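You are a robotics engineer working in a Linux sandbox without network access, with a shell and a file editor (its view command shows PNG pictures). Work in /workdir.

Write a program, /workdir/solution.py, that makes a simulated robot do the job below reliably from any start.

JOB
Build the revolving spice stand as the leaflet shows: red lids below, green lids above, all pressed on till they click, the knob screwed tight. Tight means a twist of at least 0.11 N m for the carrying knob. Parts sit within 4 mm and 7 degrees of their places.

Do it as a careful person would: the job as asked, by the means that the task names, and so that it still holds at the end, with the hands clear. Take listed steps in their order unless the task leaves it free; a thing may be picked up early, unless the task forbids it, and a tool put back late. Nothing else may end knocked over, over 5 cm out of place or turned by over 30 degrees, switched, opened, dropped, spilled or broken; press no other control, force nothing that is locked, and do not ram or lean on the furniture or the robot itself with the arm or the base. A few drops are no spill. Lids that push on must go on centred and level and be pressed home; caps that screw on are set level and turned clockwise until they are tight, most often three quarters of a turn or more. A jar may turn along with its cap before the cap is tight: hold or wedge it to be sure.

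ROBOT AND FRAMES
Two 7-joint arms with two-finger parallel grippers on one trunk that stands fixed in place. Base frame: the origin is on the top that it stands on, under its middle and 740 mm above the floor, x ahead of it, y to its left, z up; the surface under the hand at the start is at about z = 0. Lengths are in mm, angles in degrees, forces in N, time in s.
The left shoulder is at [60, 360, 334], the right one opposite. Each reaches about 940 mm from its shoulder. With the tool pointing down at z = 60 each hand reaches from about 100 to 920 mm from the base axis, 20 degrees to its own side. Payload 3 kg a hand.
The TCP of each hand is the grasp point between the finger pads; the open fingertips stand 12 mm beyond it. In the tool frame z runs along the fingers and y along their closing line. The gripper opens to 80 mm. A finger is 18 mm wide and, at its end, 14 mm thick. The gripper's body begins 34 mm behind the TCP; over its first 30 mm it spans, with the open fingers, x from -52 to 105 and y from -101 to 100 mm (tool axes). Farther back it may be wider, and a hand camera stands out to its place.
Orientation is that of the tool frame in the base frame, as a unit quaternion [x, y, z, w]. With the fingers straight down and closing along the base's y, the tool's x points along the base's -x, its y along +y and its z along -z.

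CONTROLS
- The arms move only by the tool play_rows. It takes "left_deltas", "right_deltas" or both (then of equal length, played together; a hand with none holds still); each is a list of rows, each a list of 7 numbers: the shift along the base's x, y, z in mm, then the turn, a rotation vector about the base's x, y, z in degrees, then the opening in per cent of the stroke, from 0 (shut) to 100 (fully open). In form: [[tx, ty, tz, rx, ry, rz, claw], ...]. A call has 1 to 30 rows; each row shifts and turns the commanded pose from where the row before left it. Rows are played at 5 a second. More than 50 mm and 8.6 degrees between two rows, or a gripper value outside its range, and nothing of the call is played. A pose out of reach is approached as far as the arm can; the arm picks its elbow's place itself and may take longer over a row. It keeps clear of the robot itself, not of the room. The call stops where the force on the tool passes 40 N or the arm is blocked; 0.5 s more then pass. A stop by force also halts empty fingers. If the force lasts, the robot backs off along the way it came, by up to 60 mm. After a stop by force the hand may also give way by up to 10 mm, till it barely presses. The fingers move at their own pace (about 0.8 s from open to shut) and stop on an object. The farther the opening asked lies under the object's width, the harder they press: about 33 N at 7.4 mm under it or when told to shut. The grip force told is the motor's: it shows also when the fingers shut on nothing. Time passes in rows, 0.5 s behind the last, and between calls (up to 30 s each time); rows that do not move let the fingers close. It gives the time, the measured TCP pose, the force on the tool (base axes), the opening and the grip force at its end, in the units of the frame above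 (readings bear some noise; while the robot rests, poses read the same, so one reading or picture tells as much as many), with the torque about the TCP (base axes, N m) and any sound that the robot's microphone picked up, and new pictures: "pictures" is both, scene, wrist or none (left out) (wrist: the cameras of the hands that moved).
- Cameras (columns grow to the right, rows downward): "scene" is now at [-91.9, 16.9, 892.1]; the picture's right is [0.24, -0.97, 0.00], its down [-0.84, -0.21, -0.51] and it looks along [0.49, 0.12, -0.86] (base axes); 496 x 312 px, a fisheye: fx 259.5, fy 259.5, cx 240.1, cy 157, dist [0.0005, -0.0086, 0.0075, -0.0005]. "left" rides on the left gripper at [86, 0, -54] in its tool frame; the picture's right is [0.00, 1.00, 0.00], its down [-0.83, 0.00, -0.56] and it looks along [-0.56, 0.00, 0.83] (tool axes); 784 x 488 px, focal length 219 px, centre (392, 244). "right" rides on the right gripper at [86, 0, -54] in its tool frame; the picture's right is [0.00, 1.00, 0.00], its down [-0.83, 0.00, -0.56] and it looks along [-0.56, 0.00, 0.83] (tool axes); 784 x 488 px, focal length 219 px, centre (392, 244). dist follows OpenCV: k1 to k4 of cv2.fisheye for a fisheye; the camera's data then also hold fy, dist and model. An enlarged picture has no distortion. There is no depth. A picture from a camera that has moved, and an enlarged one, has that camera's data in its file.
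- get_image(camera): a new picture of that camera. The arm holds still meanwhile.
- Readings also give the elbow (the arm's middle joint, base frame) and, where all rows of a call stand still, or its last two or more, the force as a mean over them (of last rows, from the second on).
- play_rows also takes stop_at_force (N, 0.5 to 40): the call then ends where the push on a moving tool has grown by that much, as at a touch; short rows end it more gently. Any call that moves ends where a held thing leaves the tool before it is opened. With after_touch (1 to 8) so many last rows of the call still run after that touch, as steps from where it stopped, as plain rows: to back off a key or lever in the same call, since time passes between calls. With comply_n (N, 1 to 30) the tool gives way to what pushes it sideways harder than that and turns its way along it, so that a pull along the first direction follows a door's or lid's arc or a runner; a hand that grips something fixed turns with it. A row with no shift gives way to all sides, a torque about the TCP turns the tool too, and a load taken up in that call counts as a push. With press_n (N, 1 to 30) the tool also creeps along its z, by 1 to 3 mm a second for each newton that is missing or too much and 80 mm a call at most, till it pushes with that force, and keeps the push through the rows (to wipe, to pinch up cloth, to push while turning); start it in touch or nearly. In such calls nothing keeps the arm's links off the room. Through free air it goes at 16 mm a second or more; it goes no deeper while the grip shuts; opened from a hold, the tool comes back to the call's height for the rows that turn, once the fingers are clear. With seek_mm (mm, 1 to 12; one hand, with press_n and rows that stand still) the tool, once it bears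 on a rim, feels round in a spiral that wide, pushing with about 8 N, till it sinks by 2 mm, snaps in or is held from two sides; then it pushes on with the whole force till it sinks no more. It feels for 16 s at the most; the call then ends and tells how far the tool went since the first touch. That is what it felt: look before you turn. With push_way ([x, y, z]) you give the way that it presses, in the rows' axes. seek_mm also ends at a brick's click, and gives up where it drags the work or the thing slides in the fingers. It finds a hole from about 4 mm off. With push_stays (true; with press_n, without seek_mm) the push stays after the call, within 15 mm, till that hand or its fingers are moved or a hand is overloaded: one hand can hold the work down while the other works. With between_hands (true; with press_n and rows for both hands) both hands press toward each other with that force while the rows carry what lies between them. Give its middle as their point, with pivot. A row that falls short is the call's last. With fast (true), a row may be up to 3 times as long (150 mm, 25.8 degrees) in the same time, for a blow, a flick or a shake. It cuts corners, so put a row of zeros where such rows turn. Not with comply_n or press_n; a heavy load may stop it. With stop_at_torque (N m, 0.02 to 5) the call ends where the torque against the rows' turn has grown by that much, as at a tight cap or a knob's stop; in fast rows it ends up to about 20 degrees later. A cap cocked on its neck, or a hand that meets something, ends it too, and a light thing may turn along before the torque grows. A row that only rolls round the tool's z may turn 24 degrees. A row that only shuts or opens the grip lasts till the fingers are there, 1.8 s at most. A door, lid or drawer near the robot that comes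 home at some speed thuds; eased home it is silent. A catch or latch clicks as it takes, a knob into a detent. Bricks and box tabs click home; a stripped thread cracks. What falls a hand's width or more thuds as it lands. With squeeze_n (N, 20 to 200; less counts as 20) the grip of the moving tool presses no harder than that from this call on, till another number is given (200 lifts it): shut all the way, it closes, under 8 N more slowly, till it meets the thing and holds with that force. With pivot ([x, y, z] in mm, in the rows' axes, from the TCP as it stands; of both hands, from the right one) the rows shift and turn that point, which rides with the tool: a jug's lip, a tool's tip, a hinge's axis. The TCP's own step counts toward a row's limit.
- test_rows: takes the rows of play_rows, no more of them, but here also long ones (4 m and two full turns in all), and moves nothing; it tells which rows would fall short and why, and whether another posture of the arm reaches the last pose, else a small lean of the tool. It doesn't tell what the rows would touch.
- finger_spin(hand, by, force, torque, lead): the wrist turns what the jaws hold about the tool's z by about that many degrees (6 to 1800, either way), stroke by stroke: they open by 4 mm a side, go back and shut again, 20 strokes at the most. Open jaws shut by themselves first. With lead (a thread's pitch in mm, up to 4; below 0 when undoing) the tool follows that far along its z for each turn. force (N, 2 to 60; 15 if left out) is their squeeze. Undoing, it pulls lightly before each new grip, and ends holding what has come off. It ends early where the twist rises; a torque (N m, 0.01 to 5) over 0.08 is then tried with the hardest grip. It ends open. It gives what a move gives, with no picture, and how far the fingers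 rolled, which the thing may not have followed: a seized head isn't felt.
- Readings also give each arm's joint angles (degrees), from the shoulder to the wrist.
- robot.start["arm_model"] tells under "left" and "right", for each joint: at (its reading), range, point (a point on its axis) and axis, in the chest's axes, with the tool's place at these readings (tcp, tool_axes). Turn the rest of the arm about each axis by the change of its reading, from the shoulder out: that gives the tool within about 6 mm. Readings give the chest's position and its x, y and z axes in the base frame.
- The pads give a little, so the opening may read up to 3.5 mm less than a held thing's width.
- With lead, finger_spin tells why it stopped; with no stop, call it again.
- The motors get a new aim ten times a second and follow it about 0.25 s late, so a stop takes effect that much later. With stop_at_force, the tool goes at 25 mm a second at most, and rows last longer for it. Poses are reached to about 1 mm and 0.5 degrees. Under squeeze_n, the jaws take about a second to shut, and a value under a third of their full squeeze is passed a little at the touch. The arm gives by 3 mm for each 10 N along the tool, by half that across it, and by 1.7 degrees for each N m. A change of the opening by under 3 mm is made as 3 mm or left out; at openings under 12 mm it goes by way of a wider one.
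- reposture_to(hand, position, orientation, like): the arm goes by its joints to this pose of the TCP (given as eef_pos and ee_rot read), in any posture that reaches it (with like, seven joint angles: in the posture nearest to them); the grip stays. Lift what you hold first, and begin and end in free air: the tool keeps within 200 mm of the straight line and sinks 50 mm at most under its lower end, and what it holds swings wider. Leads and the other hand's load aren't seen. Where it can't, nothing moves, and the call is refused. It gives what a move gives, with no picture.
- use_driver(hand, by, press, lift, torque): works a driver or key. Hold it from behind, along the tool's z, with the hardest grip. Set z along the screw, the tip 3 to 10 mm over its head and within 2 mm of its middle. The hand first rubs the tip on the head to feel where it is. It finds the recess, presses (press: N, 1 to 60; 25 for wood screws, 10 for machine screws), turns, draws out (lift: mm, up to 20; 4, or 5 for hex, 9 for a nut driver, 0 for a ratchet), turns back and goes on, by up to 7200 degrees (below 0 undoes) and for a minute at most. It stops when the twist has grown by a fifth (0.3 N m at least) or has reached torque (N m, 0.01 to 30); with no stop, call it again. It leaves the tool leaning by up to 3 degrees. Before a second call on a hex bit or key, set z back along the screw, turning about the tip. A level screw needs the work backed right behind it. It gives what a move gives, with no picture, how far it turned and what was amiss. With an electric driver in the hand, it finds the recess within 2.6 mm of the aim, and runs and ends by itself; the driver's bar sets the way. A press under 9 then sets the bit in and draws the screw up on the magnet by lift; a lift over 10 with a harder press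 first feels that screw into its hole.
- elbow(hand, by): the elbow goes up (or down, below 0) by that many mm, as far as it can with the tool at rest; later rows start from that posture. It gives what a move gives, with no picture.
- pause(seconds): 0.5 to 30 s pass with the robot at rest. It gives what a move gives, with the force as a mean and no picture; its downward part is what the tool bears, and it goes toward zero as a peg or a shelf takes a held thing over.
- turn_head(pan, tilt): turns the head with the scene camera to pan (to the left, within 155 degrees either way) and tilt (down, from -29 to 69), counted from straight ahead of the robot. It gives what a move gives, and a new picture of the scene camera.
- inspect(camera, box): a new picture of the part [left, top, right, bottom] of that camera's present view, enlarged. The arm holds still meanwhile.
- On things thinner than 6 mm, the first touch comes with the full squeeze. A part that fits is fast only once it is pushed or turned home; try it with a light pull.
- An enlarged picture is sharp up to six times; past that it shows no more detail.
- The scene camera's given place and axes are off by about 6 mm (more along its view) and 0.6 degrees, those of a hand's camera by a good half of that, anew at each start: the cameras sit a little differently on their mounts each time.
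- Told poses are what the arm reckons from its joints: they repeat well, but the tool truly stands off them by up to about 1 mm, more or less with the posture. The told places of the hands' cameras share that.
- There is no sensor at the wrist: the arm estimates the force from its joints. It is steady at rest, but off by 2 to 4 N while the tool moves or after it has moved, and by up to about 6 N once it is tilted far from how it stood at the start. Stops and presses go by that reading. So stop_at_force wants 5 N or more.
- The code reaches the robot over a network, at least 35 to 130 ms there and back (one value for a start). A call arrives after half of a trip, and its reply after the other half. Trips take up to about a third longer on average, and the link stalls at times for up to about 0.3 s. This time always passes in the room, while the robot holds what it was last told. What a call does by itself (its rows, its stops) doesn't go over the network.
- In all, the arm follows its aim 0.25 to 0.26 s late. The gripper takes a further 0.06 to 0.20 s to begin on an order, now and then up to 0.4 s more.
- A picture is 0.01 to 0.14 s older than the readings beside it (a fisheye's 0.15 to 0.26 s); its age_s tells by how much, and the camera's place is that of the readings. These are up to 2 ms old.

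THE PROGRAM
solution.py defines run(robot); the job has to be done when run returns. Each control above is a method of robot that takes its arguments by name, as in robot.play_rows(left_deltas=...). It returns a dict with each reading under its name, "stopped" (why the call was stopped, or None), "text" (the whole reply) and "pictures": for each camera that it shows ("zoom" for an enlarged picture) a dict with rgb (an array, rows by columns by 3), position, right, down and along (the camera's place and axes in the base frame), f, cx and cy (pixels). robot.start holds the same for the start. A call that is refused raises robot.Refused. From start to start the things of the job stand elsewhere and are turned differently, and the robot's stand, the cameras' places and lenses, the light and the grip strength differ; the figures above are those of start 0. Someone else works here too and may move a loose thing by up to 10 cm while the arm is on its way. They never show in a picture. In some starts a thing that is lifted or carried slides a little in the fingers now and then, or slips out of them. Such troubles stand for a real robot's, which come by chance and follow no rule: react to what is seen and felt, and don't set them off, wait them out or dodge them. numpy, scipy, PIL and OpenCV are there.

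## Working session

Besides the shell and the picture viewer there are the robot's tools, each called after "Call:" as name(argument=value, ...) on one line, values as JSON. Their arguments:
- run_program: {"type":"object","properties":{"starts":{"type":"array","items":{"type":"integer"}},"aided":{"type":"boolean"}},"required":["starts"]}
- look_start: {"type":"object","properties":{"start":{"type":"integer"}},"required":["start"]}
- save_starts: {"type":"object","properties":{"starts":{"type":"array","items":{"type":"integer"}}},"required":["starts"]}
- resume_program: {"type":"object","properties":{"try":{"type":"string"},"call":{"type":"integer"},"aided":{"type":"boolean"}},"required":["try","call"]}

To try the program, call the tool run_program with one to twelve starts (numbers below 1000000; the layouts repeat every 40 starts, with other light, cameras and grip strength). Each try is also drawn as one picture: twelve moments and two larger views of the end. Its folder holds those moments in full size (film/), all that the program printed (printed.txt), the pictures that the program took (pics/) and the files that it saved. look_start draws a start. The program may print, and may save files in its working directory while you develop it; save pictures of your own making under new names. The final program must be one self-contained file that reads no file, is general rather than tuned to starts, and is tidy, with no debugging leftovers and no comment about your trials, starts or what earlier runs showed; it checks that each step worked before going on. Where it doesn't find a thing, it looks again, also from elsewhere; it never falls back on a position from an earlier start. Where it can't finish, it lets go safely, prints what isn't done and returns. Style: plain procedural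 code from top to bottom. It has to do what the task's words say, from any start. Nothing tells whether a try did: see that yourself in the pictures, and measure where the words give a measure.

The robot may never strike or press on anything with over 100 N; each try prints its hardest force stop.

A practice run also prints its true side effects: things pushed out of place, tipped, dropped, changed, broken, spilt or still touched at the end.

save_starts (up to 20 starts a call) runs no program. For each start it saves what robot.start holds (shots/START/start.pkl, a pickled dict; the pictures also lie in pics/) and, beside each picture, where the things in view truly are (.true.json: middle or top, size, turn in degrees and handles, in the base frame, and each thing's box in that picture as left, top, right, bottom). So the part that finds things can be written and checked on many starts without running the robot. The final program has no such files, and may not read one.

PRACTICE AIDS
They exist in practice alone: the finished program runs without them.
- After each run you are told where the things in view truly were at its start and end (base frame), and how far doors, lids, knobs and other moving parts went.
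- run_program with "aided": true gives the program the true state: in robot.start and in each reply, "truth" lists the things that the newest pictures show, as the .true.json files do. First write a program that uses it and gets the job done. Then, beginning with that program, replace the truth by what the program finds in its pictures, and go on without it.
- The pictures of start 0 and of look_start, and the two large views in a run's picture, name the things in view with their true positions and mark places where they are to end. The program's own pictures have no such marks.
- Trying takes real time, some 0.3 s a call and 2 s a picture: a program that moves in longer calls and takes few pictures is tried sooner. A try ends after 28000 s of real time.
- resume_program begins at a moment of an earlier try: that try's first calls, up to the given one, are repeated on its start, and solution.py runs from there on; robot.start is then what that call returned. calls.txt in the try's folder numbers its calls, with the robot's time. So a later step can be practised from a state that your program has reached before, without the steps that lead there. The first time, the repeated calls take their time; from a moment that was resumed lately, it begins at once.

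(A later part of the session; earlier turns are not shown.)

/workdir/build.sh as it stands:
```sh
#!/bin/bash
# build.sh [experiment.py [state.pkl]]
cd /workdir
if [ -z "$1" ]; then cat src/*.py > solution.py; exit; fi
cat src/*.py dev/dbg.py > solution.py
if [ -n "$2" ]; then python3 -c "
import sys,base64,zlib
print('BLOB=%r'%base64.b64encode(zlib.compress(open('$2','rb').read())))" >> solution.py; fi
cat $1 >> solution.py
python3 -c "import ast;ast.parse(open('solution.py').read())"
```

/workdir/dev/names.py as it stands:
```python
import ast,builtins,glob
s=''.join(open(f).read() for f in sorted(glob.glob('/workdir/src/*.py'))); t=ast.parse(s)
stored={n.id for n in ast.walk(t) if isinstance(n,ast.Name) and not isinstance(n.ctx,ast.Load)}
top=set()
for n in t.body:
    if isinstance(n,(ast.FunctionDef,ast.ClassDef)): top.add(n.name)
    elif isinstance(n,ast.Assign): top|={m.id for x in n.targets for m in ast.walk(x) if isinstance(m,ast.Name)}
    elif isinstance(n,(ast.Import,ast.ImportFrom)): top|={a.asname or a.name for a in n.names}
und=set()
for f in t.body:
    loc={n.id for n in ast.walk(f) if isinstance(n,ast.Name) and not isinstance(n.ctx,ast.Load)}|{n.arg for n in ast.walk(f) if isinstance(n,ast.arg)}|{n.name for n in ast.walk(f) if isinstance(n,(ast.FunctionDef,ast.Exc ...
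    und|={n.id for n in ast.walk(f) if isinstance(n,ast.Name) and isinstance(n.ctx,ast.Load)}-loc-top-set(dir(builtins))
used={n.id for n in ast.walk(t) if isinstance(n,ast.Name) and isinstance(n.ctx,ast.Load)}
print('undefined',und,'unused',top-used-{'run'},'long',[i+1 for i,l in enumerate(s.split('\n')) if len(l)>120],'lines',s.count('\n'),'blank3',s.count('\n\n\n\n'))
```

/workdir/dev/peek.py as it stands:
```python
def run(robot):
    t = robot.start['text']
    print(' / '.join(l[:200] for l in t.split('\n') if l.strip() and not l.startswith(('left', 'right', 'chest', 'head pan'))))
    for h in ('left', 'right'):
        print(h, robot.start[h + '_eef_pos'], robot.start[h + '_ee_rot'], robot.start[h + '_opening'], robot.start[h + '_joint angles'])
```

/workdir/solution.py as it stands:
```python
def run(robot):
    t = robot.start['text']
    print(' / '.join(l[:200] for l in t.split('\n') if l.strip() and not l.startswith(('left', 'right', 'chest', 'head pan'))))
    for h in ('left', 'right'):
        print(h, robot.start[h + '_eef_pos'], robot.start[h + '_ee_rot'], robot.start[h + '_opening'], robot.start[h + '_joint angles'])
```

Call:
resume_program(try="064_start32", call=1235, aided=true)

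```text
start 32: the program ran to its end; ended at 1705 s after 0 calls; force stops 0; side effects: spice lid6 is still touched; picture: runs/066_start32/film.png
truly, at the start (base frame, mm): spice stand foot middle [330.0, -296.0, 81.0], turned -93.0 degrees; jar carousel middle [437.0, -103.0, 15.0], turned -92.0 degrees; spice jar middle [410.0, 31.0, 34.0], turned -15.0 degrees; spice jar middle [276.0, 250.0, 34.0], turned 33.0 degrees; spice jar middle [200.0, 188.0, 34.0], turned 9.0 degrees; spice jar middle [486.0, 47.0, 34.0], turned 26.0 degrees; jar carousel middle [571.0, -449.0, 15.0], turned 124.0 degrees; spice jar middle [316.0, -727.0, 34.0], turned 22.0 degrees; spice jar middle [406.0, -760.0, 34.0], turned 27.0 degrees; spice jar middle [607.0, -609.0, 34.0], turned -18.0 degrees; spice jar middle [292.0, -653.0, 34.0], turned -79.0 degrees; spacer tube middle [174.0, 93.0, 35.0], turned 54.0 degrees; jar lid middle [116.0, -62.0, 9.0], turned -88.0 degrees; jar lid middle [319.0, -449.0, 9.0], turned -43.0 degrees; jar lid middle [315.0, 129.0, 9.0], turned -119.0 degrees; jar lid middle [485.0, -645.0, 9.0], turned 105.0 degrees
truly, at the end (base frame, mm): spice stand foot middle [362.0, -127.0, 81.0], turned -92.0 degrees; jar carousel middle [362.0, -128.0, 135.0], turned -140.0 degrees; spice jar middle [357.0, -181.0, 58.0], turned 7.0 degrees; spice jar middle [358.0, -180.0, 158.0], turned -40.0 degrees; spice jar middle [309.0, -121.0, 58.0], turned -105.0 degrees; jar carousel middle [362.0, -128.0, 35.0], turned -51.0 degrees; spice jar middle [417.0, -131.0, 158.0], turned -13.0 degrees; spice jar middle [309.0, -122.0, 158.0], turned -71.0 degrees; spice jar middle [415.0, -132.0, 58.0], turned -54.0 degrees; spice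 jar middle [367.0, -74.0, 158.0], turned 65.0 degrees; jar lid middle [415.0, -132.0, 91.0], turned 25.0 degrees; jar lid middle [309.0, -121.0, 91.0], turned -124.0 degrees; jar lid middle [417.0, -131.0, 191.0], turned -122.0 degrees; jar lid middle [367.0, -74.0, 191.0], turned -169.0 degrees; jar lid middle [501.0, -5.0, 401.0], turned 0.0 degrees; jar lid middle [358.0, -180.0, 191.0], turned 126.0 degrees
t: 1704.6
left [500.5, -0.6, 399.8] [-0.499, 0.501, -0.499, -0.501] 44.1 [22.2, -3.0, -0.1, 134.6, 104.9, 73.8, 46.2]
right [500.9, -8.6, 400.9] [0.001, 0.707, 0.707, 0.002] 44.4 [23.4, -3.8, -2.4, 135.4, 104.4, 74.3, -43.7]
```

```bash
cd /workdir && sed -i "s/robot.start\[h + '_opening'\], /robot.start[h + '_opening'], 'F', robot.start[h + '_ft_force'], robot.start[h + '_ft_torque'], /" dev/peek.py && cat dev/peek.py > solution.py && cat >> solution.py <<'E'
    import numpy as np
    def show(tag, r):
        print(tag, r['stopped'], *[(h, r[h + '_eef_pos'], r[h + '_opening'], r[h + '_ft_force']) for h in ('left', 'right')])
    show('pause', robot.pause(seconds=0.5))
    show('open', robot.play_rows(right_deltas=[[0, 0, 0, 0, 0, 0, 77]]))
    show('pause', robot.pause(seconds=0.5))
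E
python3 -c "
from PIL import Image
a=Image.open('runs/066_start32/film.png')
a.crop((0,a.size[1]-400,1280,a.size[1])).save('tmp/a.png')"
```

```text
(no output)
```

Call:
resume_program(try="064_start32", call=1235, aided=true)

```text
start 32: the program ran to its end; ended at 1708 s after 3 calls; force stops 0; side effects: spice lid6 is still touched; picture: runs/067_start32/film.png
truly, at the start (base frame, mm): spice stand foot middle [330.0, -296.0, 81.0], turned -93.0 degrees; jar carousel middle [437.0, -103.0, 15.0], turned -92.0 degrees; spice jar middle [410.0, 31.0, 34.0], turned -15.0 degrees; spice jar middle [276.0, 250.0, 34.0], turned 33.0 degrees; spice jar middle [200.0, 188.0, 34.0], turned 9.0 degrees; spice jar middle [486.0, 47.0, 34.0], turned 26.0 degrees; jar carousel middle [571.0, -449.0, 15.0], turned 124.0 degrees; spice jar middle [316.0, -727.0, 34.0], turned 22.0 degrees; spice jar middle [406.0, -760.0, 34.0], turned 27.0 degrees; spice jar middle [607.0, -609.0, 34.0], turned -18.0 degrees; spice jar middle [292.0, -653.0, 34.0], turned -79.0 degrees; spacer tube middle [174.0, 93.0, 35.0], turned 54.0 degrees; jar lid middle [116.0, -62.0, 9.0], turned -88.0 degrees; jar lid middle [319.0, -449.0, 9.0], turned -43.0 degrees; jar lid middle [315.0, 129.0, 9.0], turned -119.0 degrees; jar lid middle [485.0, -645.0, 9.0], turned 105.0 degrees
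truly, at the end (base frame, mm): jar carousel middle [362.0, -128.0, 135.0], turned -140.0 degrees; spice jar middle [367.0, -75.0, 58.0], turned -154.0 degrees; spice jar middle [358.0, -180.0, 158.0], turned -40.0 degrees; spice jar middle [309.0, -121.0, 58.0], turned -105.0 degrees; jar carousel middle [362.0, -128.0, 35.0], turned -51.0 degrees; spice jar middle [417.0, -131.0, 158.0], turned -13.0 degrees; spice jar middle [309.0, -122.0, 158.0], turned -71.0 degrees; spice jar middle [415.0, -132.0, 58.0], turned -54.0 degrees; spice jar middle [367.0, -74.0, 158.0], turned 65.0 degrees; jar lid middle [417.0, -131.0, 191.0], turned -122.0 degrees; jar lid middle [367.0, -74.0, 191.0], turned -169.0 degrees; jar lid middle [501.0, -5.0, 401.0], turned 0.0 degrees; jar lid middle [358.0, -180.0, 191.0], turned 126.0 degrees; carrying knob middle [482.0, -252.0, 15.0], turned -50.0 degrees; leaflet middle [656.0, -79.0, 133.0], turned -93.0 degrees
t: 1704.6
left [500.5, -0.6, 399.8] [-0.499, 0.501, -0.499, -0.501] 44.1 F [0.1, -0.9, -3.8] [-0.72, 0.09, -0.08] [22.2, -3.0, -0.1, 134.6, 104.9, 73.8, 46.2]
right [500.9, -8.6, 400.9] [0.001, 0.707, 0.707, 0.002] 44.4 F [2.5, 4.8, 4.1] [-0.57, -0.12, 0.29] [23.4, -3.8, -2.4, 135.4, 104.4, 74.3, -43.7]
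pause None ('left', [500.5, -0.6, 399.8], 44.1, [0.1, -1.0, -4.0]) ('right', [500.9, -8.6, 400.9], 44.4, [2.4, 4.9, 4.4])
open None ('left', [500.5, -0.6, 400.1], 44.1, [-0.3, -0.9, -2.3]) ('right', [500.8, -8.6, 400.4], 61.2, [2.2, 4.9, 3.5])
pause None ('left', [500.5, -0.6, 400.0], 44.1, [-0.3, -0.9, -2.3]) ('right', [500.8, -8.6, 400.5], 61.2, [2.2, 4.8, 3.5])
```

View /workdir/tmp/a.png

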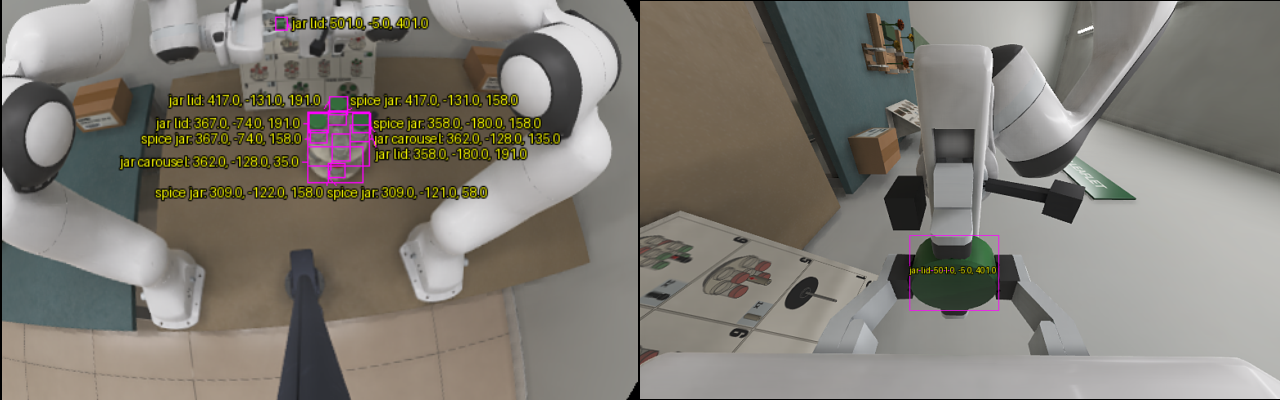

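```bash
cd /workdir && cat dev/peek.py > solution.py && cat >> solution.py <<'E'
    def show(tag, r):
        print(tag, r['stopped'], *[(h, r[h + '_eef_pos'], r[h + '_opening'], r[h + '_ft_force']) for h in ('right',)])
    show('pause', robot.pause(seconds=0.5))
E
```

```text
(no output)
```

Call:
resume_program(try="064_start32", call=1244, aided=true)

```text
start 32: the program ran to its end; ended at 1724 s after 1 calls; force stops 0; side effects: spice lid6 is still touched; picture: runs/068_start32/film.png
truly, at the start (base frame, mm): spice stand foot middle [330.0, -296.0, 81.0], turned -93.0 degrees; jar carousel middle [437.0, -103.0, 15.0], turned -92.0 degrees; spice jar middle [410.0, 31.0, 34.0], turned -15.0 degrees; spice jar middle [276.0, 250.0, 34.0], turned 33.0 degrees; spice jar middle [200.0, 188.0, 34.0], turned 9.0 degrees; spice jar middle [486.0, 47.0, 34.0], turned 26.0 degrees; jar carousel middle [571.0, -449.0, 15.0], turned 124.0 degrees; spice jar middle [316.0, -727.0, 34.0], turned 22.0 degrees; spice jar middle [406.0, -760.0, 34.0], turned 27.0 degrees; spice jar middle [607.0, -609.0, 34.0], turned -18.0 degrees; spice jar middle [292.0, -653.0, 34.0], turned -79.0 degrees; spacer tube middle [174.0, 93.0, 35.0], turned 54.0 degrees; jar lid middle [116.0, -62.0, 9.0], turned -88.0 degrees; jar lid middle [319.0, -449.0, 9.0], turned -43.0 degrees; jar lid middle [315.0, 129.0, 9.0], turned -119.0 degrees; jar lid middle [485.0, -645.0, 9.0], turned 105.0 degrees
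truly, at the end (base frame, mm): jar carousel middle [362.0, -128.0, 135.0], turned -140.0 degrees; spice jar middle [367.0, -75.0, 58.0], turned -154.0 degrees; spice jar middle [358.0, -180.0, 158.0], turned -40.0 degrees; spice jar middle [309.0, -121.0, 58.0], turned -105.0 degrees; jar carousel middle [362.0, -128.0, 35.0], turned -51.0 degrees; spice jar middle [417.0, -131.0, 158.0], turned -13.0 degrees; spice jar middle [309.0, -122.0, 158.0], turned -71.0 degrees; spice jar middle [415.0, -132.0, 58.0], turned -54.0 degrees; spice jar middle [367.0, -74.0, 158.0], turned 65.0 degrees; jar lid middle [367.0, -74.0, 191.0], turned -169.0 degrees; jar lid middle [437.0, 122.0, 14.0], turned 133.0 degrees; jar lid middle [358.0, -180.0, 191.0], turned 126.0 degrees; leaflet middle [656.0, -79.0, 133.0], turned -93.0 degrees
t: 1722.6 / stopped in row 7 (right hand): the force on the tool changed by as much as was asked; the commanded pose now lies on the row's line, as far along as the tool got
left [472.5, 359.3, 783.5] [0.37, 0.893, 0.097, 0.239] 62.1 F [1.0, 0.2, -0.4] [-0.11, 0.21, -0.09] [1.0, -24.9, -0.6, 84.9, -0.2, 90.1, -44.7]
right [436.9, 122.5, 17.2] [-0.706, 0.708, -0.001, 0.003] 44.4 F [-0.8, -0.2, 2.2] [-0.02, 0.04, -0.12] [51.1, 40.3, 0.9, 111.2, -1.4, 28.2, -36.9]
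pause None ('right', [436.9, 122.5, 17.2], 44.4, [-0.6, -0.2, 1.8])
```

Call:
resume_program(try="064_start32", call=1245, aided=true)

```text
start 32: the program ran to its end; ended at 1725 s after 1 calls; force stops 0; side effects: none; picture: runs/069_start32/film.png
truly, at the start (base frame, mm): spice stand foot middle [330.0, -296.0, 81.0], turned -93.0 degrees; jar carousel middle [437.0, -103.0, 15.0], turned -92.0 degrees; spice jar middle [410.0, 31.0, 34.0], turned -15.0 degrees; spice jar middle [276.0, 250.0, 34.0], turned 33.0 degrees; spice jar middle [200.0, 188.0, 34.0], turned 9.0 degrees; spice jar middle [486.0, 47.0, 34.0], turned 26.0 degrees; jar carousel middle [571.0, -449.0, 15.0], turned 124.0 degrees; spice jar middle [316.0, -727.0, 34.0], turned 22.0 degrees; spice jar middle [406.0, -760.0, 34.0], turned 27.0 degrees; spice jar middle [607.0, -609.0, 34.0], turned -18.0 degrees; spice jar middle [292.0, -653.0, 34.0], turned -79.0 degrees; spacer tube middle [174.0, 93.0, 35.0], turned 54.0 degrees; jar lid middle [116.0, -62.0, 9.0], turned -88.0 degrees; jar lid middle [319.0, -449.0, 9.0], turned -43.0 degrees; jar lid middle [315.0, 129.0, 9.0], turned -119.0 degrees; jar lid middle [485.0, -645.0, 9.0], turned 105.0 degrees
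truly, at the end (base frame, mm): jar carousel middle [362.0, -128.0, 135.0], turned -140.0 degrees; spice jar middle [358.0, -180.0, 158.0], turned -40.0 degrees; spice jar middle [309.0, -121.0, 58.0], turned -105.0 degrees; jar carousel middle [362.0, -128.0, 35.0], turned -51.0 degrees; spice jar middle [417.0, -131.0, 158.0], turned -13.0 degrees; spice jar middle [309.0, -122.0, 158.0], turned -71.0 degrees; spice jar middle [367.0, -74.0, 158.0], turned 65.0 degrees; jar lid middle [417.0, -131.0, 191.0], turned -122.0 degrees; jar lid middle [367.0, -74.0, 191.0], turned -169.0 degrees; jar lid middle [437.0, 122.0, 9.0], turned 134.0 degrees; jar lid middle [358.0, -180.0, 191.0], turned 126.0 degrees; carrying knob middle [482.0, -252.0, 15.0], turned -50.0 degrees; leaflet middle [656.0, -79.0, 133.0], turned -93.0 degrees
t: 1723.7
left [472.5, 359.3, 783.5] [0.37, 0.893, 0.097, 0.239] 62.1 F [1.0, 0.3, -0.5] [-0.13, 0.2, -0.08] [1.0, -24.9, -0.6, 84.9, -0.2, 90.1, -44.7]
right [437.2, 122.8, 17.0] [-0.706, 0.708, -0.001, 0.003] 61.2 F [-0.6, -0.2, 1.8] [-0.05, 0.03, -0.15] [51.1, 40.3, 0.9, 111.2, -1.4, 28.2, -36.9]
pause None ('right', [437.2, 122.8, 17.1], 61.2, [-0.6, -0.2, 1.8])
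```

```bash
cd /workdir && python3 -c "
from PIL import Image
a=Image.open('runs/069_start32/film.png')
a.crop((0,a.size[1]-400,1280,a.size[1])).save('tmp/a.png')"
```

```text
(no output)
```

View /workdir/tmp/a.png

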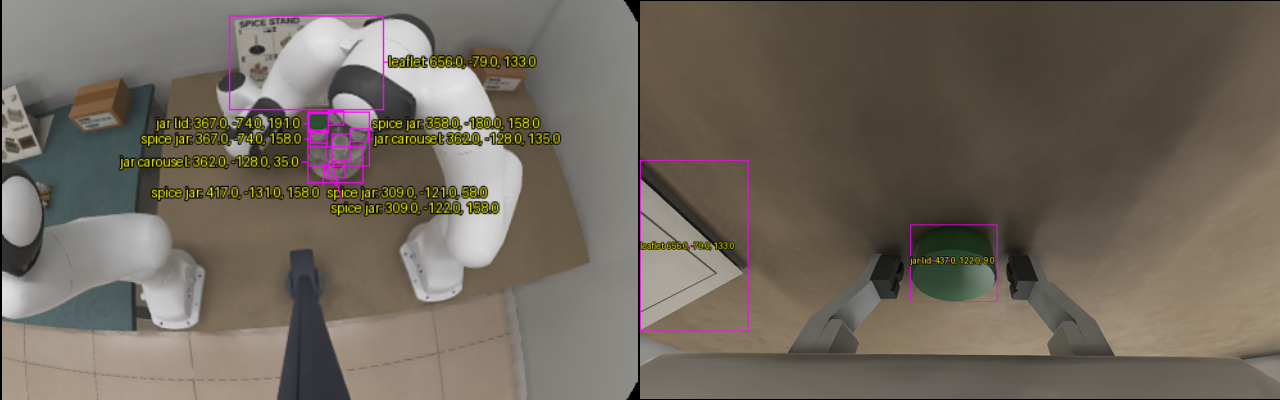

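Call:
resume_program(try="064_start32", call=1246, aided=true)

```text
start 32: the program ran to its end; ended at 1726 s after 1 calls; force stops 0; side effects: none; picture: runs/070_start32/film.png
truly, at the start (base frame, mm): spice stand foot middle [330.0, -296.0, 81.0], turned -93.0 degrees; jar carousel middle [437.0, -103.0, 15.0], turned -92.0 degrees; spice jar middle [410.0, 31.0, 34.0], turned -15.0 degrees; spice jar middle [276.0, 250.0, 34.0], turned 33.0 degrees; spice jar middle [200.0, 188.0, 34.0], turned 9.0 degrees; spice jar middle [486.0, 47.0, 34.0], turned 26.0 degrees; jar carousel middle [571.0, -449.0, 15.0], turned 124.0 degrees; spice jar middle [316.0, -727.0, 34.0], turned 22.0 degrees; spice jar middle [406.0, -760.0, 34.0], turned 27.0 degrees; spice jar middle [607.0, -609.0, 34.0], turned -18.0 degrees; spice jar middle [292.0, -653.0, 34.0], turned -79.0 degrees; spacer tube middle [174.0, 93.0, 35.0], turned 54.0 degrees; jar lid middle [116.0, -62.0, 9.0], turned -88.0 degrees; jar lid middle [319.0, -449.0, 9.0], turned -43.0 degrees; jar lid middle [315.0, 129.0, 9.0], turned -119.0 degrees; jar lid middle [485.0, -645.0, 9.0], turned 105.0 degrees
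truly, at the end (base frame, mm): jar carousel middle [362.0, -128.0, 135.0], turned -140.0 degrees; spice jar middle [358.0, -180.0, 158.0], turned -40.0 degrees; spice jar middle [309.0, -121.0, 58.0], turned -105.0 degrees; jar carousel middle [362.0, -128.0, 35.0], turned -51.0 degrees; spice jar middle [417.0, -131.0, 158.0], turned -13.0 degrees; spice jar middle [309.0, -122.0, 158.0], turned -71.0 degrees; spice jar middle [367.0, -74.0, 158.0], turned 65.0 degrees; jar lid middle [417.0, -131.0, 191.0], turned -122.0 degrees; jar lid middle [367.0, -74.0, 191.0], turned -169.0 degrees; jar lid middle [437.0, 122.0, 9.0], turned 134.0 degrees; jar lid middle [358.0, -180.0, 191.0], turned 126.0 degrees; carrying knob middle [482.0, -252.0, 15.0], turned -50.0 degrees; leaflet middle [656.0, -79.0, 133.0], turned -93.0 degrees
t: 1724.5
left [472.5, 359.3, 783.5] [0.37, 0.893, 0.097, 0.239] 62.1 F [1.0, 0.2, -0.5] [-0.12, 0.21, -0.08] [1.0, -24.9, -0.6, 84.9, -0.2, 90.1, -44.7]
right [437.2, 122.8, 17.1] [-0.706, 0.708, -0.001, 0.003] 61.2 F [-0.6, -0.1, 1.8] [-0.04, 0.02, -0.14] [51.1, 40.3, 0.9, 111.2, -1.4, 28.2, -36.9]
pause None ('right', [437.2, 122.8, 17.1], 61.2, [-0.6, -0.2, 1.8])
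```

```bash
cd /workdir && ./build.sh && python3 dev/names.py && ./build.sh dev/none.py && cat dev/sum.py | head -30; cat dev/t.sh
```

```text
undefined set() unused set() long [] lines 1983 blank3 0
#!/usr/bin/env python3
"""sum.py 'run glob': troubles in short"""
import sys,glob,re
for d in sorted(sum([glob.glob('/workdir/runs/'+a) for a in sys.argv[1:]],[])):
    L=[re.sub(r' +',' ',l.strip()).replace('[ ','[').replace(' ]',']') for l in open(d+'/trace.txt')]
    print('==',d.split('/')[-1],'built',sum('BUILT' in l for l in L)); last=None; out=[]; truth=None; after=False
    for l in L:
        n=re.match(r'\[(\d+)',l); n=n[1] if n else '?'
        if 'PICK' in l: last=l.split('PICK ')[1].split(' cpu')[0]
        if 'TRUTH' in l: truth=l.split('unmatched ')[1].split(' d ')[0]
        if 'FAILED' in l:
            m=l.split('FAILED ')[1].replace('the ','').replace(' hand lost its load',' LOST')
            out.append('%s %s%s'%(n,m,' <'+last+'>' if 'purpose' not in m and last else '')); after=True; last=None
        if ' survey ' in l and after:
            out[-1]+=' | truth %s | n %s'%(truth,l.split(' n ')[1]); after=False; truth=None
    prev=None
    for o in out:
        key=re.sub(r'[-\d.]+','',o.split('|')[0])
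        if key!=prev or 'LOST' in o: print('  ',o[:230])
        prev=key
#!/bin/bash
# t.sh run pattern
d=/workdir/runs/$1
grep -E "${2:-.}" $d/trace.txt | sed -E 's/ +/ /g; s/\[ /[/g; s/ \]/]/g; s/ moved/ mv/; s/the force on the tool changed.*got/TOUCH/; s/play_rows //; s/ match//' | cut -c1-${W:-150}
```

Call:
run_program(starts=[31,33], aided=true)

```text
start 31: the program ran to its end; ended at 1310 s after 883 calls; force stops 0; side effects: none; picture: runs/071_start31/film.png
truly, at the start (base frame, mm): spice stand foot middle [411.0, 17.0, 81.0], turned -164.0 degrees; jar carousel middle [417.0, 239.0, 15.0], turned -90.0 degrees; spice jar middle [247.0, 140.0, 34.0], turned -1.0 degrees; spice jar middle [169.0, 202.0, 34.0], turned 44.0 degrees; spice jar middle [271.0, 389.0, 34.0], turned 80.0 degrees; jar carousel middle [499.0, -199.0, 15.0], turned 175.0 degrees; spice jar middle [357.0, -209.0, 34.0], turned 17.0 degrees; spice jar middle [276.0, -424.0, 34.0], turned -81.0 degrees; spice jar middle [314.0, -333.0, 34.0], turned 135.0 degrees; spice jar middle [412.0, -523.0, 34.0], turned 173.0 degrees; spacer tube middle [91.0, -28.0, 35.0], turned 30.0 degrees; jar lid middle [420.0, 409.0, 9.0], turned 9.0 degrees; jar lid middle [272.0, 18.0, 9.0], turned -80.0 degrees; jar lid middle [81.0, 172.0, 9.0], turned 43.0 degrees; jar lid middle [84.0, -128.0, 9.0], turned 121.0 degrees; jar lid middle [225.0, -207.0, 9.0], turned 151.0 degrees
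truly, at the end (base frame, mm): spice stand foot middle [411.0, 17.0, 81.0], turned -164.0 degrees; jar carousel middle [411.0, 17.0, 135.0], turned -58.0 degrees; spice jar middle [423.0, 69.0, 58.0], turned -13.0 degrees; spice jar middle [424.0, 69.0, 158.0], turned -13.0 degrees; spice jar middle [462.0, 5.0, 58.0], turned 97.0 degrees; spice jar middle [399.0, -34.0, 158.0], turned 153.0 degrees; jar carousel middle [410.0, 17.0, 35.0], turned -149.0 degrees; spice jar middle [397.0, -35.0, 58.0], turned 48.0 degrees; spice jar middle [358.0, 30.0, 158.0], turned 55.0 degrees; spice jar middle [357.0, 31.0, 58.0], turned 90.0 degrees; spice jar middle [463.0, 5.0, 158.0], turned -68.0 degrees; spacer tube middle [410.0, 17.0, 85.0], turned 114.0 degrees; jar lid middle [357.0, 31.0, 91.0], turned -125.0 degrees; jar lid middle [423.0, 69.0, 91.0], turned -18.0 degrees; jar lid middle [462.0, 5.0, 91.0], turned -17.0 degrees; jar lid middle [397.0, -35.0, 91.0], turned 42.0 degrees
Looking again: the right hand lost its load.
The stand is built and its knob is tight.

start 33: the program ran to its end; ended at 1418 s after 964 calls; force stops 0; side effects: none; picture: runs/071_start33/film.png
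truly, at the start (base frame, mm): spice stand foot middle [385.0, 23.0, 81.0], turned 2.0 degrees; jar carousel middle [486.0, 357.0, 15.0], turned -91.0 degrees; spice jar middle [334.0, 614.0, 34.0], turned 0.0 degrees; spice jar middle [344.0, 369.0, 34.0], turned -142.0 degrees; spice jar middle [419.0, 529.0, 34.0], turned 172.0 degrees; jar carousel middle [638.0, 25.0, 15.0], turned 63.0 degrees; spice jar middle [591.0, -325.0, 34.0], turned -159.0 degrees; spice jar middle [477.0, -161.0, 34.0], turned 15.0 degrees; spice jar middle [152.0, -58.0, 34.0], turned 140.0 degrees; spice jar middle [343.0, -352.0, 34.0], turned -177.0 degrees; spacer tube middle [167.0, 170.0, 35.0], turned -126.0 degrees; jar lid middle [432.0, 171.0, 9.0], turned 99.0 degrees; jar lid middle [173.0, 115.0, 9.0], turned 90.0 degrees; jar lid middle [336.0, 498.0, 9.0], turned -54.0 degrees; jar lid middle [587.0, -225.0, 9.0], turned -148.0 degrees; jar lid middle [438.0, -282.0, 9.0], turned -148.0 degrees
truly, at the end (base frame, mm): spice stand foot middle [385.0, 22.0, 81.0], turned 0.0 degrees; jar carousel middle [385.0, 22.0, 135.0], turned -156.0 degrees; spice jar middle [365.0, -28.0, 158.0], turned -96.0 degrees; spice jar middle [407.0, 72.0, 58.0], turned -165.0 degrees; spice jar middle [336.0, 44.0, 58.0], turned 12.0 degrees; spice jar middle [336.0, 42.0, 158.0], turned 26.0 degrees; jar carousel middle [385.0, 23.0, 35.0], turned 22.0 degrees; spice jar middle [364.0, -27.0, 58.0], turned -103.0 degrees; spice jar middle [434.0, 2.0, 58.0], turned 48.0 degrees; spice jar middle [405.0, 72.0, 158.0], turned 103.0 degrees; spice jar middle [435.0, 2.0, 158.0], turned 11.0 degrees; spacer tube middle [385.0, 22.0, 85.0], turned -151.0 degrees; jar lid middle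 [434.0, 2.0, 91.0], turned 120.0 degrees; jar lid middle [336.0, 44.0, 91.0], turned -9.0 degrees; jar lid middle [364.0, -27.0, 91.0], turned -109.0 degrees; jar lid middle [407.0, 72.0, 91.0], turned 8.0 degrees
Looking again: the jar is not where it was.
Looking again: the left hand lost its load.
The stand is built and its knob is tight.
```

```bash
cd /workdir && ./build.sh && python3 dev/names.py && rm -rf src_bak12 && cp -r src src_bak12
```

```text
undefined set() unused set() long [] lines 1983 blank3 0
```

Call:
run_program(starts=[35,36,37,38,39])

```text
start 35: the program ran to its end; ended at 1168 s after 794 calls; force stops 0; side effects: none; picture: runs/072_start35/film.png
truly, at the start (base frame, mm): spice stand foot middle [452.0, -242.0, 81.0], turned 85.0 degrees; jar carousel middle [480.0, -56.0, 15.0], turned -94.0 degrees; spice jar middle [226.0, -74.0, 34.0], turned -97.0 degrees; spice jar middle [341.0, -88.0, 34.0], turned 117.0 degrees; spice jar middle [474.0, 115.0, 34.0], turned 106.0 degrees; spice jar middle [383.0, 212.0, 34.0], turned 77.0 degrees; jar carousel middle [564.0, -449.0, 15.0], turned 10.0 degrees; spice jar middle [294.0, -330.0, 34.0], turned 114.0 degrees; spice jar middle [400.0, -609.0, 34.0], turned -143.0 degrees; spice jar middle [376.0, -381.0, 34.0], turned 22.0 degrees; spice jar middle [521.0, -643.0, 34.0], turned 159.0 degrees; spacer tube middle [158.0, -199.0, 35.0], turned -118.0 degrees; jar lid middle [156.0, -28.0, 9.0], turned 88.0 degrees; jar lid middle [323.0, -554.0, 9.0], turned 18.0 degrees; jar lid middle [248.0, 165.0, 9.0], turned 14.0 degrees; jar lid middle [310.0, -670.0, 9.0], turned -107.0 degrees
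truly, at the end (base frame, mm): spice stand foot middle [452.0, -242.0, 81.0], turned 83.0 degrees; jar carousel middle [452.0, -242.0, 135.0], turned -73.0 degrees; spice jar middle [477.0, -194.0, 158.0], turned -79.0 degrees; spice jar middle [426.0, -289.0, 58.0], turned 163.0 degrees; spice jar middle [405.0, -216.0, 58.0], turned 167.0 degrees; spice jar middle [405.0, -216.0, 158.0], turned -28.0 degrees; jar carousel middle [453.0, -242.0, 35.0], turned -74.0 degrees; spice jar middle [499.0, -267.0, 58.0], turned 160.0 degrees; spice jar middle [427.0, -288.0, 158.0], turned -98.0 degrees; spice jar middle [500.0, -268.0, 158.0], turned -37.0 degrees; spice jar middle [478.0, -194.0, 58.0], turned -125.0 degrees; spacer tube middle [452.0, -242.0, 85.0], turned -18.0 degrees; jar lid middle [405.0, -216.0, 91.0], turned 119.0 degrees; jar lid middle [478.0, -194.0, 91.0], turned 110.0 degrees; jar lid middle [426.0, -289.0, 91.0], turned -107.0 degrees; jar lid middle [499.0, -267.0, 91.0], turned -107.0 degrees
Looking again: the jar is not where it was.
The stand is built and its knob is tight.

start 36: the program ran to its end; ended at 2045 s after 1507 calls; force stops 0; side effects: none; picture: runs/072_start36/film.png
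truly, at the start (base frame, mm): spice stand foot middle [300.0, -23.0, 81.0], turned -86.0 degrees; jar carousel middle [390.0, 166.0, 15.0], turned 102.0 degrees; spice jar middle [484.0, 385.0, 34.0], turned -86.0 degrees; spice jar middle [237.0, 274.0, 34.0], turned 159.0 degrees; spice jar middle [322.0, 324.0, 34.0], turned 151.0 degrees; spice jar middle [492.0, 311.0, 34.0], turned 39.0 degrees; jar carousel middle [532.0, -240.0, 15.0], turned -12.0 degrees; spice jar middle [74.0, -235.0, 34.0], turned -124.0 degrees; spice jar middle [393.0, -388.0, 34.0], turned -39.0 degrees; spice jar middle [185.0, -307.0, 34.0], turned 54.0 degrees; spice jar middle [262.0, -350.0, 34.0], turned -33.0 degrees; spacer tube middle [314.0, -276.0, 35.0], turned -10.0 degrees; jar lid middle [296.0, -192.0, 9.0], turned 180.0 degrees; jar lid middle [215.0, -183.0, 9.0], turned -28.0 degrees; jar lid middle [243.0, 199.0, 9.0], turned 117.0 degrees; jar lid middle [283.0, -464.0, 9.0], turned 19.0 degrees
truly, at the end (base frame, mm): spice stand foot middle [301.0, -23.0, 81.0], turned -86.0 degrees; jar carousel middle [300.0, -23.0, 135.0], turned 78.0 degrees; spice jar middle [270.0, 21.0, 58.0], turned 115.0 degrees; spice jar middle [329.0, -67.0, 158.0], turned 134.0 degrees; spice jar middle [257.0, -53.0, 58.0], turned -48.0 degrees; jar carousel middle [300.0, -23.0, 35.0], turned -10.0 degrees; spice jar middle [255.0, -53.0, 158.0], turned -130.0 degrees; spice jar middle [330.0, -67.0, 58.0], turned -171.0 degrees; spice jar middle [271.0, 22.0, 158.0], turned 145.0 degrees; spice jar middle [345.0, 6.0, 158.0], turned -31.0 degrees; jar lid middle [330.0, -67.0, 91.0], turned -7.0 degrees; jar lid middle [271.0, 22.0, 191.0], turned -33.0 degrees; jar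 lid middle [329.0, -67.0, 191.0], turned 107.0 degrees; jar lid middle [345.0, 6.0, 191.0], turned -5.0 degrees; jar lid middle [255.0, -53.0, 191.0], turned -116.0 degrees; carrying knob middle [301.0, -23.0, 189.0], turned -39.0 degrees
Planning anew: the right hand finds no way to the jar.
Planning anew: the right hand finds no way to the jar.
Planning anew: the left hand finds no way to the jar.
Planning anew: the right hand finds no way to the jar.
Looking again: things were moved for a fallen jar.
Looking again: the jar is not where it was.
Looking again: the jar is not where it was.
Looking again: the jar is not where it was.
Looking again: a jar had to be drawn out.
Planning anew: the left hand finds no way to the jar.
Looking again: the right hand stopped short: stopped in row 26 (right hand): the arm was blocked (forearm on something outside); the commanded pose is now the measured one.
Looking again: the right hand lost its load.
The stand is built and its knob is tight.

start 37: the program ran to its end; ended at 1756 s after 1194 calls; force stops 0; side effects: none; picture: runs/072_start37/film.png
truly, at the start (base frame, mm): spice stand foot middle [477.0, -42.0, 81.0], turned -96.0 degrees; jar carousel middle [498.0, 150.0, 15.0], turned -96.0 degrees; spice jar middle [196.0, 367.0, 34.0], turned 162.0 degrees; spice jar middle [451.0, 378.0, 34.0], turned 86.0 degrees; spice jar middle [534.0, 381.0, 34.0], turned -2.0 degrees; spice jar middle [524.0, 480.0, 34.0], turned -164.0 degrees; jar carousel middle [575.0, -244.0, 15.0], turned -73.0 degrees; spice jar middle [495.0, -537.0, 34.0], turned -32.0 degrees; spice jar middle [294.0, -296.0, 34.0], turned 61.0 degrees; spice jar middle [407.0, -287.0, 34.0], turned 136.0 degrees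; spice jar middle [568.0, -455.0, 34.0], turned -100.0 degrees; spacer tube middle [331.0, -24.0, 35.0], turned 18.0 degrees; jar lid middle [272.0, -53.0, 9.0], turned 77.0 degrees; jar lid middle [523.0, 311.0, 9.0], turned -49.0 degrees; jar lid middle [308.0, 145.0, 9.0], turned 15.0 degrees; jar lid middle [186.0, 2.0, 9.0], turned -13.0 degrees
truly, at the end (base frame, mm): spice stand foot middle [478.0, -42.0, 81.0], turned -97.0 degrees; jar carousel middle [477.0, -42.0, 135.0], turned -54.0 degrees; spice jar middle [468.0, -96.0, 158.0], turned 89.0 degrees; spice jar middle [424.0, -35.0, 158.0], turned -30.0 degrees; spice jar middle [529.0, -51.0, 158.0], turned -150.0 degrees; spice jar middle [426.0, -31.0, 58.0], turned 94.0 degrees; jar carousel middle [478.0, -42.0, 35.0], turned -56.0 degrees; spice jar middle [488.0, 11.0, 58.0], turned 46.0 degrees; spice jar middle [486.0, 10.0, 158.0], turned 97.0 degrees; spice jar middle [467.0, -94.0, 58.0], turned 33.0 degrees; jar lid middle [467.0, -94.0, 91.0], turned -31.0 degrees; jar lid middle [426.0, -31.0, 91.0], turned -137.0 degrees; jar lid middle [468.0, -96.0, 191.0], turned -84.0 degrees; jar lid middle [486.0, 10.0, 191.0], turned 91.0 degrees; jar lid middle [424.0, -35.0, 191.0], turned 171.0 degrees; jar lid middle [529.0, -51.0, 191.0], turned -87.0 degrees
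Looking again: the right hand lost its load.
Looking again: the left hand lost its load.
Looking again: the left hand lost its load.
Looking again: the jar is not where it was.
The stand is built and its knob is tight.

start 38: the program ran to its end; ended at 1136 s after 723 calls; force stops 0; side effects: none; picture: runs/072_start38/film.png
truly, at the start (base frame, mm): spice stand foot middle [379.0, 143.0, 81.0], turned -82.0 degrees; jar carousel middle [495.0, 331.0, 15.0], turned -88.0 degrees; spice jar middle [437.0, 541.0, 34.0], turned 93.0 degrees; spice jar middle [466.0, 470.0, 34.0], turned 128.0 degrees; spice jar middle [373.0, 460.0, 34.0], turned 167.0 degrees; jar carousel middle [542.0, -53.0, 15.0], turned 5.0 degrees; spice jar middle [232.0, -163.0, 34.0], turned -127.0 degrees; spice jar middle [317.0, -287.0, 34.0], turned 65.0 degrees; spice jar middle [382.0, -100.0, 34.0], turned -9.0 degrees; spice jar middle [363.0, 5.0, 34.0], turned -33.0 degrees; jar lid middle [239.0, 278.0, 9.0], turned -77.0 degrees; jar lid middle [517.0, -216.0, 9.0], turned -108.0 degrees; jar lid middle [518.0, 634.0, 9.0], turned -172.0 degrees; jar lid middle [497.0, 154.0, 9.0], turned 82.0 degrees; jar lid middle [141.0, -202.0, 9.0], turned -122.0 degrees; jar lid middle [357.0, 334.0, 9.0], turned -81.0 degrees
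truly, at the end (base frame, mm): spice stand foot middle [380.0, 143.0, 81.0], turned -83.0 degrees; jar carousel middle [380.0, 143.0, 35.0], turned -76.0 degrees; spice jar middle [406.0, 191.0, 158.0], turned 4.0 degrees; spice jar middle [333.0, 168.0, 158.0], turned -178.0 degrees; spice jar middle [428.0, 119.0, 158.0], turned 101.0 degrees; spice jar middle [356.0, 96.0, 158.0], turned 77.0 degrees; jar carousel middle [380.0, 143.0, 135.0], turned 18.0 degrees; spice jar middle [352.0, 96.0, 58.0], turned -84.0 degrees; spice jar middle [425.0, 116.0, 58.0], turned 125.0 degrees; spice jar middle [333.0, 171.0, 58.0], turned 80.0 degrees; spice jar middle [407.0, 189.0, 58.0], turned -36.0 degrees; spacer tube middle [380.0, 143.0, 85.0], turned -89.0 degrees; jar lid middle [333.0, 171.0, 91.0], turned 103.0 degrees; jar lid middle [425.0, 116.0, 91.0], turned -78.0 degrees; jar lid middle [407.0, 189.0, 91.0], turned 114.0 degrees; jar lid middle [352.0, 96.0, 91.0], turned 5.0 degrees
Planning anew: the right hand finds no way to the red lid.
The stand is built and its knob is tight.

start 39: the program ran to its end; ended at 1191 s after 808 calls; force stops 0; side effects: none; picture: runs/072_start39/film.png
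truly, at the start (base frame, mm): spice stand foot middle [368.0, 75.0, 81.0], turned -86.0 degrees; jar carousel middle [513.0, 288.0, 15.0], turned -93.0 degrees; spice jar middle [140.0, 214.0, 34.0], turned 52.0 degrees; spice jar middle [421.0, 557.0, 34.0], turned -136.0 degrees; spice jar middle [495.0, 439.0, 34.0], turned 77.0 degrees; spice jar middle [417.0, 451.0, 34.0], turned -74.0 degrees; jar carousel middle [608.0, -83.0, 15.0], turned -18.0 degrees; spice jar middle [341.0, -211.0, 34.0], turned 108.0 degrees; spice jar middle [233.0, -342.0, 34.0], turned 157.0 degrees; spice jar middle [561.0, -306.0, 34.0], turned 141.0 degrees; spice jar middle [482.0, -273.0, 34.0], turned 150.0 degrees; spacer tube middle [230.0, 95.0, 35.0], turned -28.0 degrees; jar lid middle [523.0, 90.0, 9.0], turned -16.0 degrees; jar lid middle [313.0, -333.0, 9.0], turned -49.0 degrees; jar lid middle [367.0, 297.0, 9.0], turned 55.0 degrees; jar lid middle [263.0, -102.0, 9.0], turned -176.0 degrees
truly, at the end (base frame, mm): spice stand foot middle [368.0, 73.0, 81.0], turned -94.0 degrees; jar carousel middle [369.0, 73.0, 135.0], turned -121.0 degrees; spice jar middle [381.0, 20.0, 158.0], turned -11.0 degrees; spice jar middle [421.0, 85.0, 158.0], turned 132.0 degrees; spice jar middle [315.0, 63.0, 58.0], turned -31.0 degrees; spice jar middle [355.0, 125.0, 158.0], turned -120.0 degrees; jar carousel middle [368.0, 74.0, 35.0], turned -32.0 degrees; spice jar middle [380.0, 22.0, 58.0], turned -46.0 degrees; spice jar middle [317.0, 59.0, 158.0], turned 52.0 degrees; spice jar middle [420.0, 85.0, 58.0], turned 169.0 degrees; spice jar middle [356.0, 127.0, 58.0], turned -137.0 degrees; spacer tube middle [369.0, 73.0, 85.0], turned 54.0 degrees; jar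 lid middle [380.0, 22.0, 91.0], turned -19.0 degrees; jar lid middle [315.0, 63.0, 91.0], turned -51.0 degrees; jar lid middle [356.0, 127.0, 91.0], turned 68.0 degrees; jar lid middle [420.0, 85.0, 91.0], turned -86.0 degrees
Looking again: the red lid has moved.
The stand is built and its knob is tight.
```

```bash
cd /workdir && cat > dev/ends.py <<'E'
import sys,glob
from PIL import Image,ImageDraw
ds=sorted(sum([glob.glob('/workdir/runs/'+a) for a in sys.argv[1:]],[]))
W,H=426,266; n=len(ds); out=Image.new('RGB',(W*3,H*((n+2)//3)))
for i,d in enumerate(ds):
    im=Image.open(sorted(glob.glob(d+'/film/*.png'))[-1]).convert('RGB'); w,h=im.size
    im=im.crop((int(w*.12),int(h*.1),int(w*.92),int(h*.9))).resize((W,H),Image.LANCZOS)
    ImageDraw.Draw(im).text((4,4),d.split('/')[-1],fill=(255,255,0)); out.paste(im,(W*(i%3),H*(i//3)))
out.save('/workdir/tmp/a.png')
E
python3 dev/ends.py '064_start3[034]' '072_*'
```

```text
(no output)
```

View /workdir/tmp/a.png

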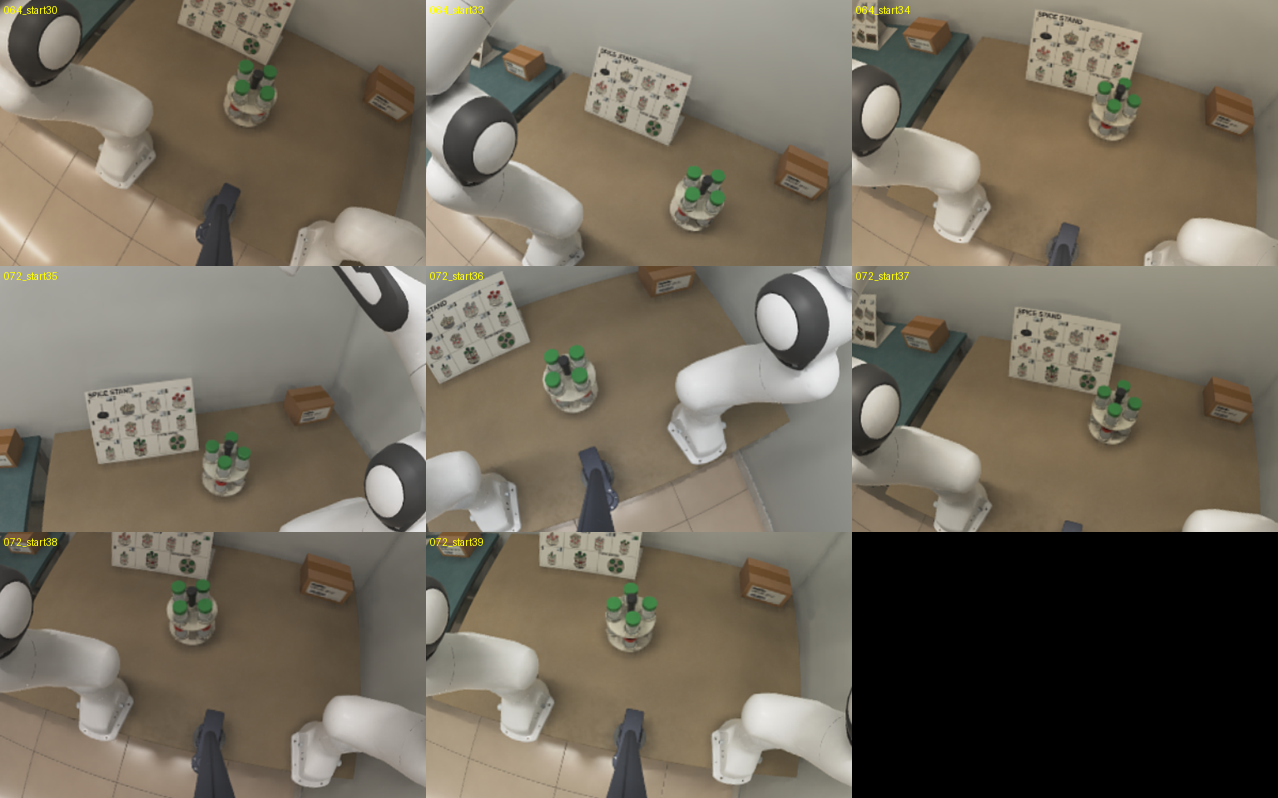

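```bash
cd /workdir && ./build.sh dev/none.py && grep get_image runs/072_start36/calls.txt | awk '{ if ($1-p>15) printf "%s(%s) ", $1,$2; p=$1}'
```

```text
701(915.7) 773(1014.4) 844(1114.0) 914(1208.3) 1016(1379.6) 1346(1685.8) 1402(1749.2) 
```

Call:
run_program(starts=[36], aided=true)

```text
start 36: the program ran to its end; ended at 1866 s after 1376 calls; force stops 0; side effects: none; picture: runs/073_start36/film.png
truly, at the start (base frame, mm): spice stand foot middle [300.0, -23.0, 81.0], turned -86.0 degrees; jar carousel middle [390.0, 166.0, 15.0], turned 102.0 degrees; spice jar middle [484.0, 385.0, 34.0], turned -86.0 degrees; spice jar middle [237.0, 274.0, 34.0], turned 159.0 degrees; spice jar middle [322.0, 324.0, 34.0], turned 151.0 degrees; spice jar middle [492.0, 311.0, 34.0], turned 39.0 degrees; jar carousel middle [532.0, -240.0, 15.0], turned -12.0 degrees; spice jar middle [74.0, -235.0, 34.0], turned -124.0 degrees; spice jar middle [393.0, -388.0, 34.0], turned -39.0 degrees; spice jar middle [185.0, -307.0, 34.0], turned 54.0 degrees; spice jar middle [262.0, -350.0, 34.0], turned -33.0 degrees; spacer tube middle [314.0, -276.0, 35.0], turned -10.0 degrees; jar lid middle [296.0, -192.0, 9.0], turned 180.0 degrees; jar lid middle [215.0, -183.0, 9.0], turned -28.0 degrees; jar lid middle [243.0, 199.0, 9.0], turned 117.0 degrees; jar lid middle [283.0, -464.0, 9.0], turned 19.0 degrees
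truly, at the end (base frame, mm): spice stand foot middle [300.0, -23.0, 81.0], turned -86.0 degrees; jar carousel middle [300.0, -23.0, 135.0], turned 78.0 degrees; spice jar middle [255.0, -52.0, 58.0], turned -157.0 degrees; spice jar middle [189.0, 207.0, 22.0], turned 144.0 degrees; spice jar middle [329.0, -67.0, 58.0], turned -168.0 degrees; jar carousel middle [300.0, -23.0, 35.0], turned -12.0 degrees; spice jar middle [74.0, -235.0, 34.0], turned -124.0 degrees; spice jar middle [329.0, -69.0, 158.0], turned 117.0 degrees; spice jar middle [242.0, -290.0, 22.0], turned 23.0 degrees; jar lid middle [329.0, -67.0, 91.0], turned -9.0 degrees; jar lid middle [365.0, -182.0, 9.0], turned -65.0 degrees; jar lid middle [607.0, -21.0, 9.0], turned 162.0 degrees; jar lid middle [596.0, -387.0, 9.0], turned -142.0 degrees; jar lid middle [221.0, 357.0, 9.0], turned -177.0 degrees; carrying knob middle [477.0, -54.0, 15.0], turned 6.0 degrees
Planning anew: the right hand finds no way to the jar.
Planning anew: the right hand finds no way to the jar.
Looking again: the left hand lost its load.
Looking again: the right hand lost its load.
Planning anew: the left hand finds no way to the jar.
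Planning anew: the left hand finds no way to the jar.
Looking again: the jar is not where it was.
Looking again: the jar is not where it was.
Looking again: the jar is not where it was.
Looking again: the jar is not where it was.
Looking again: the jar is not where it was.
Looking again: the jar is not where it was.
Looking again: the jar is not where it was.
Looking again: the jar is not where it was.
Not done: jar, jar, jar, green lid, green lid, green lid, green lid, knob.
```

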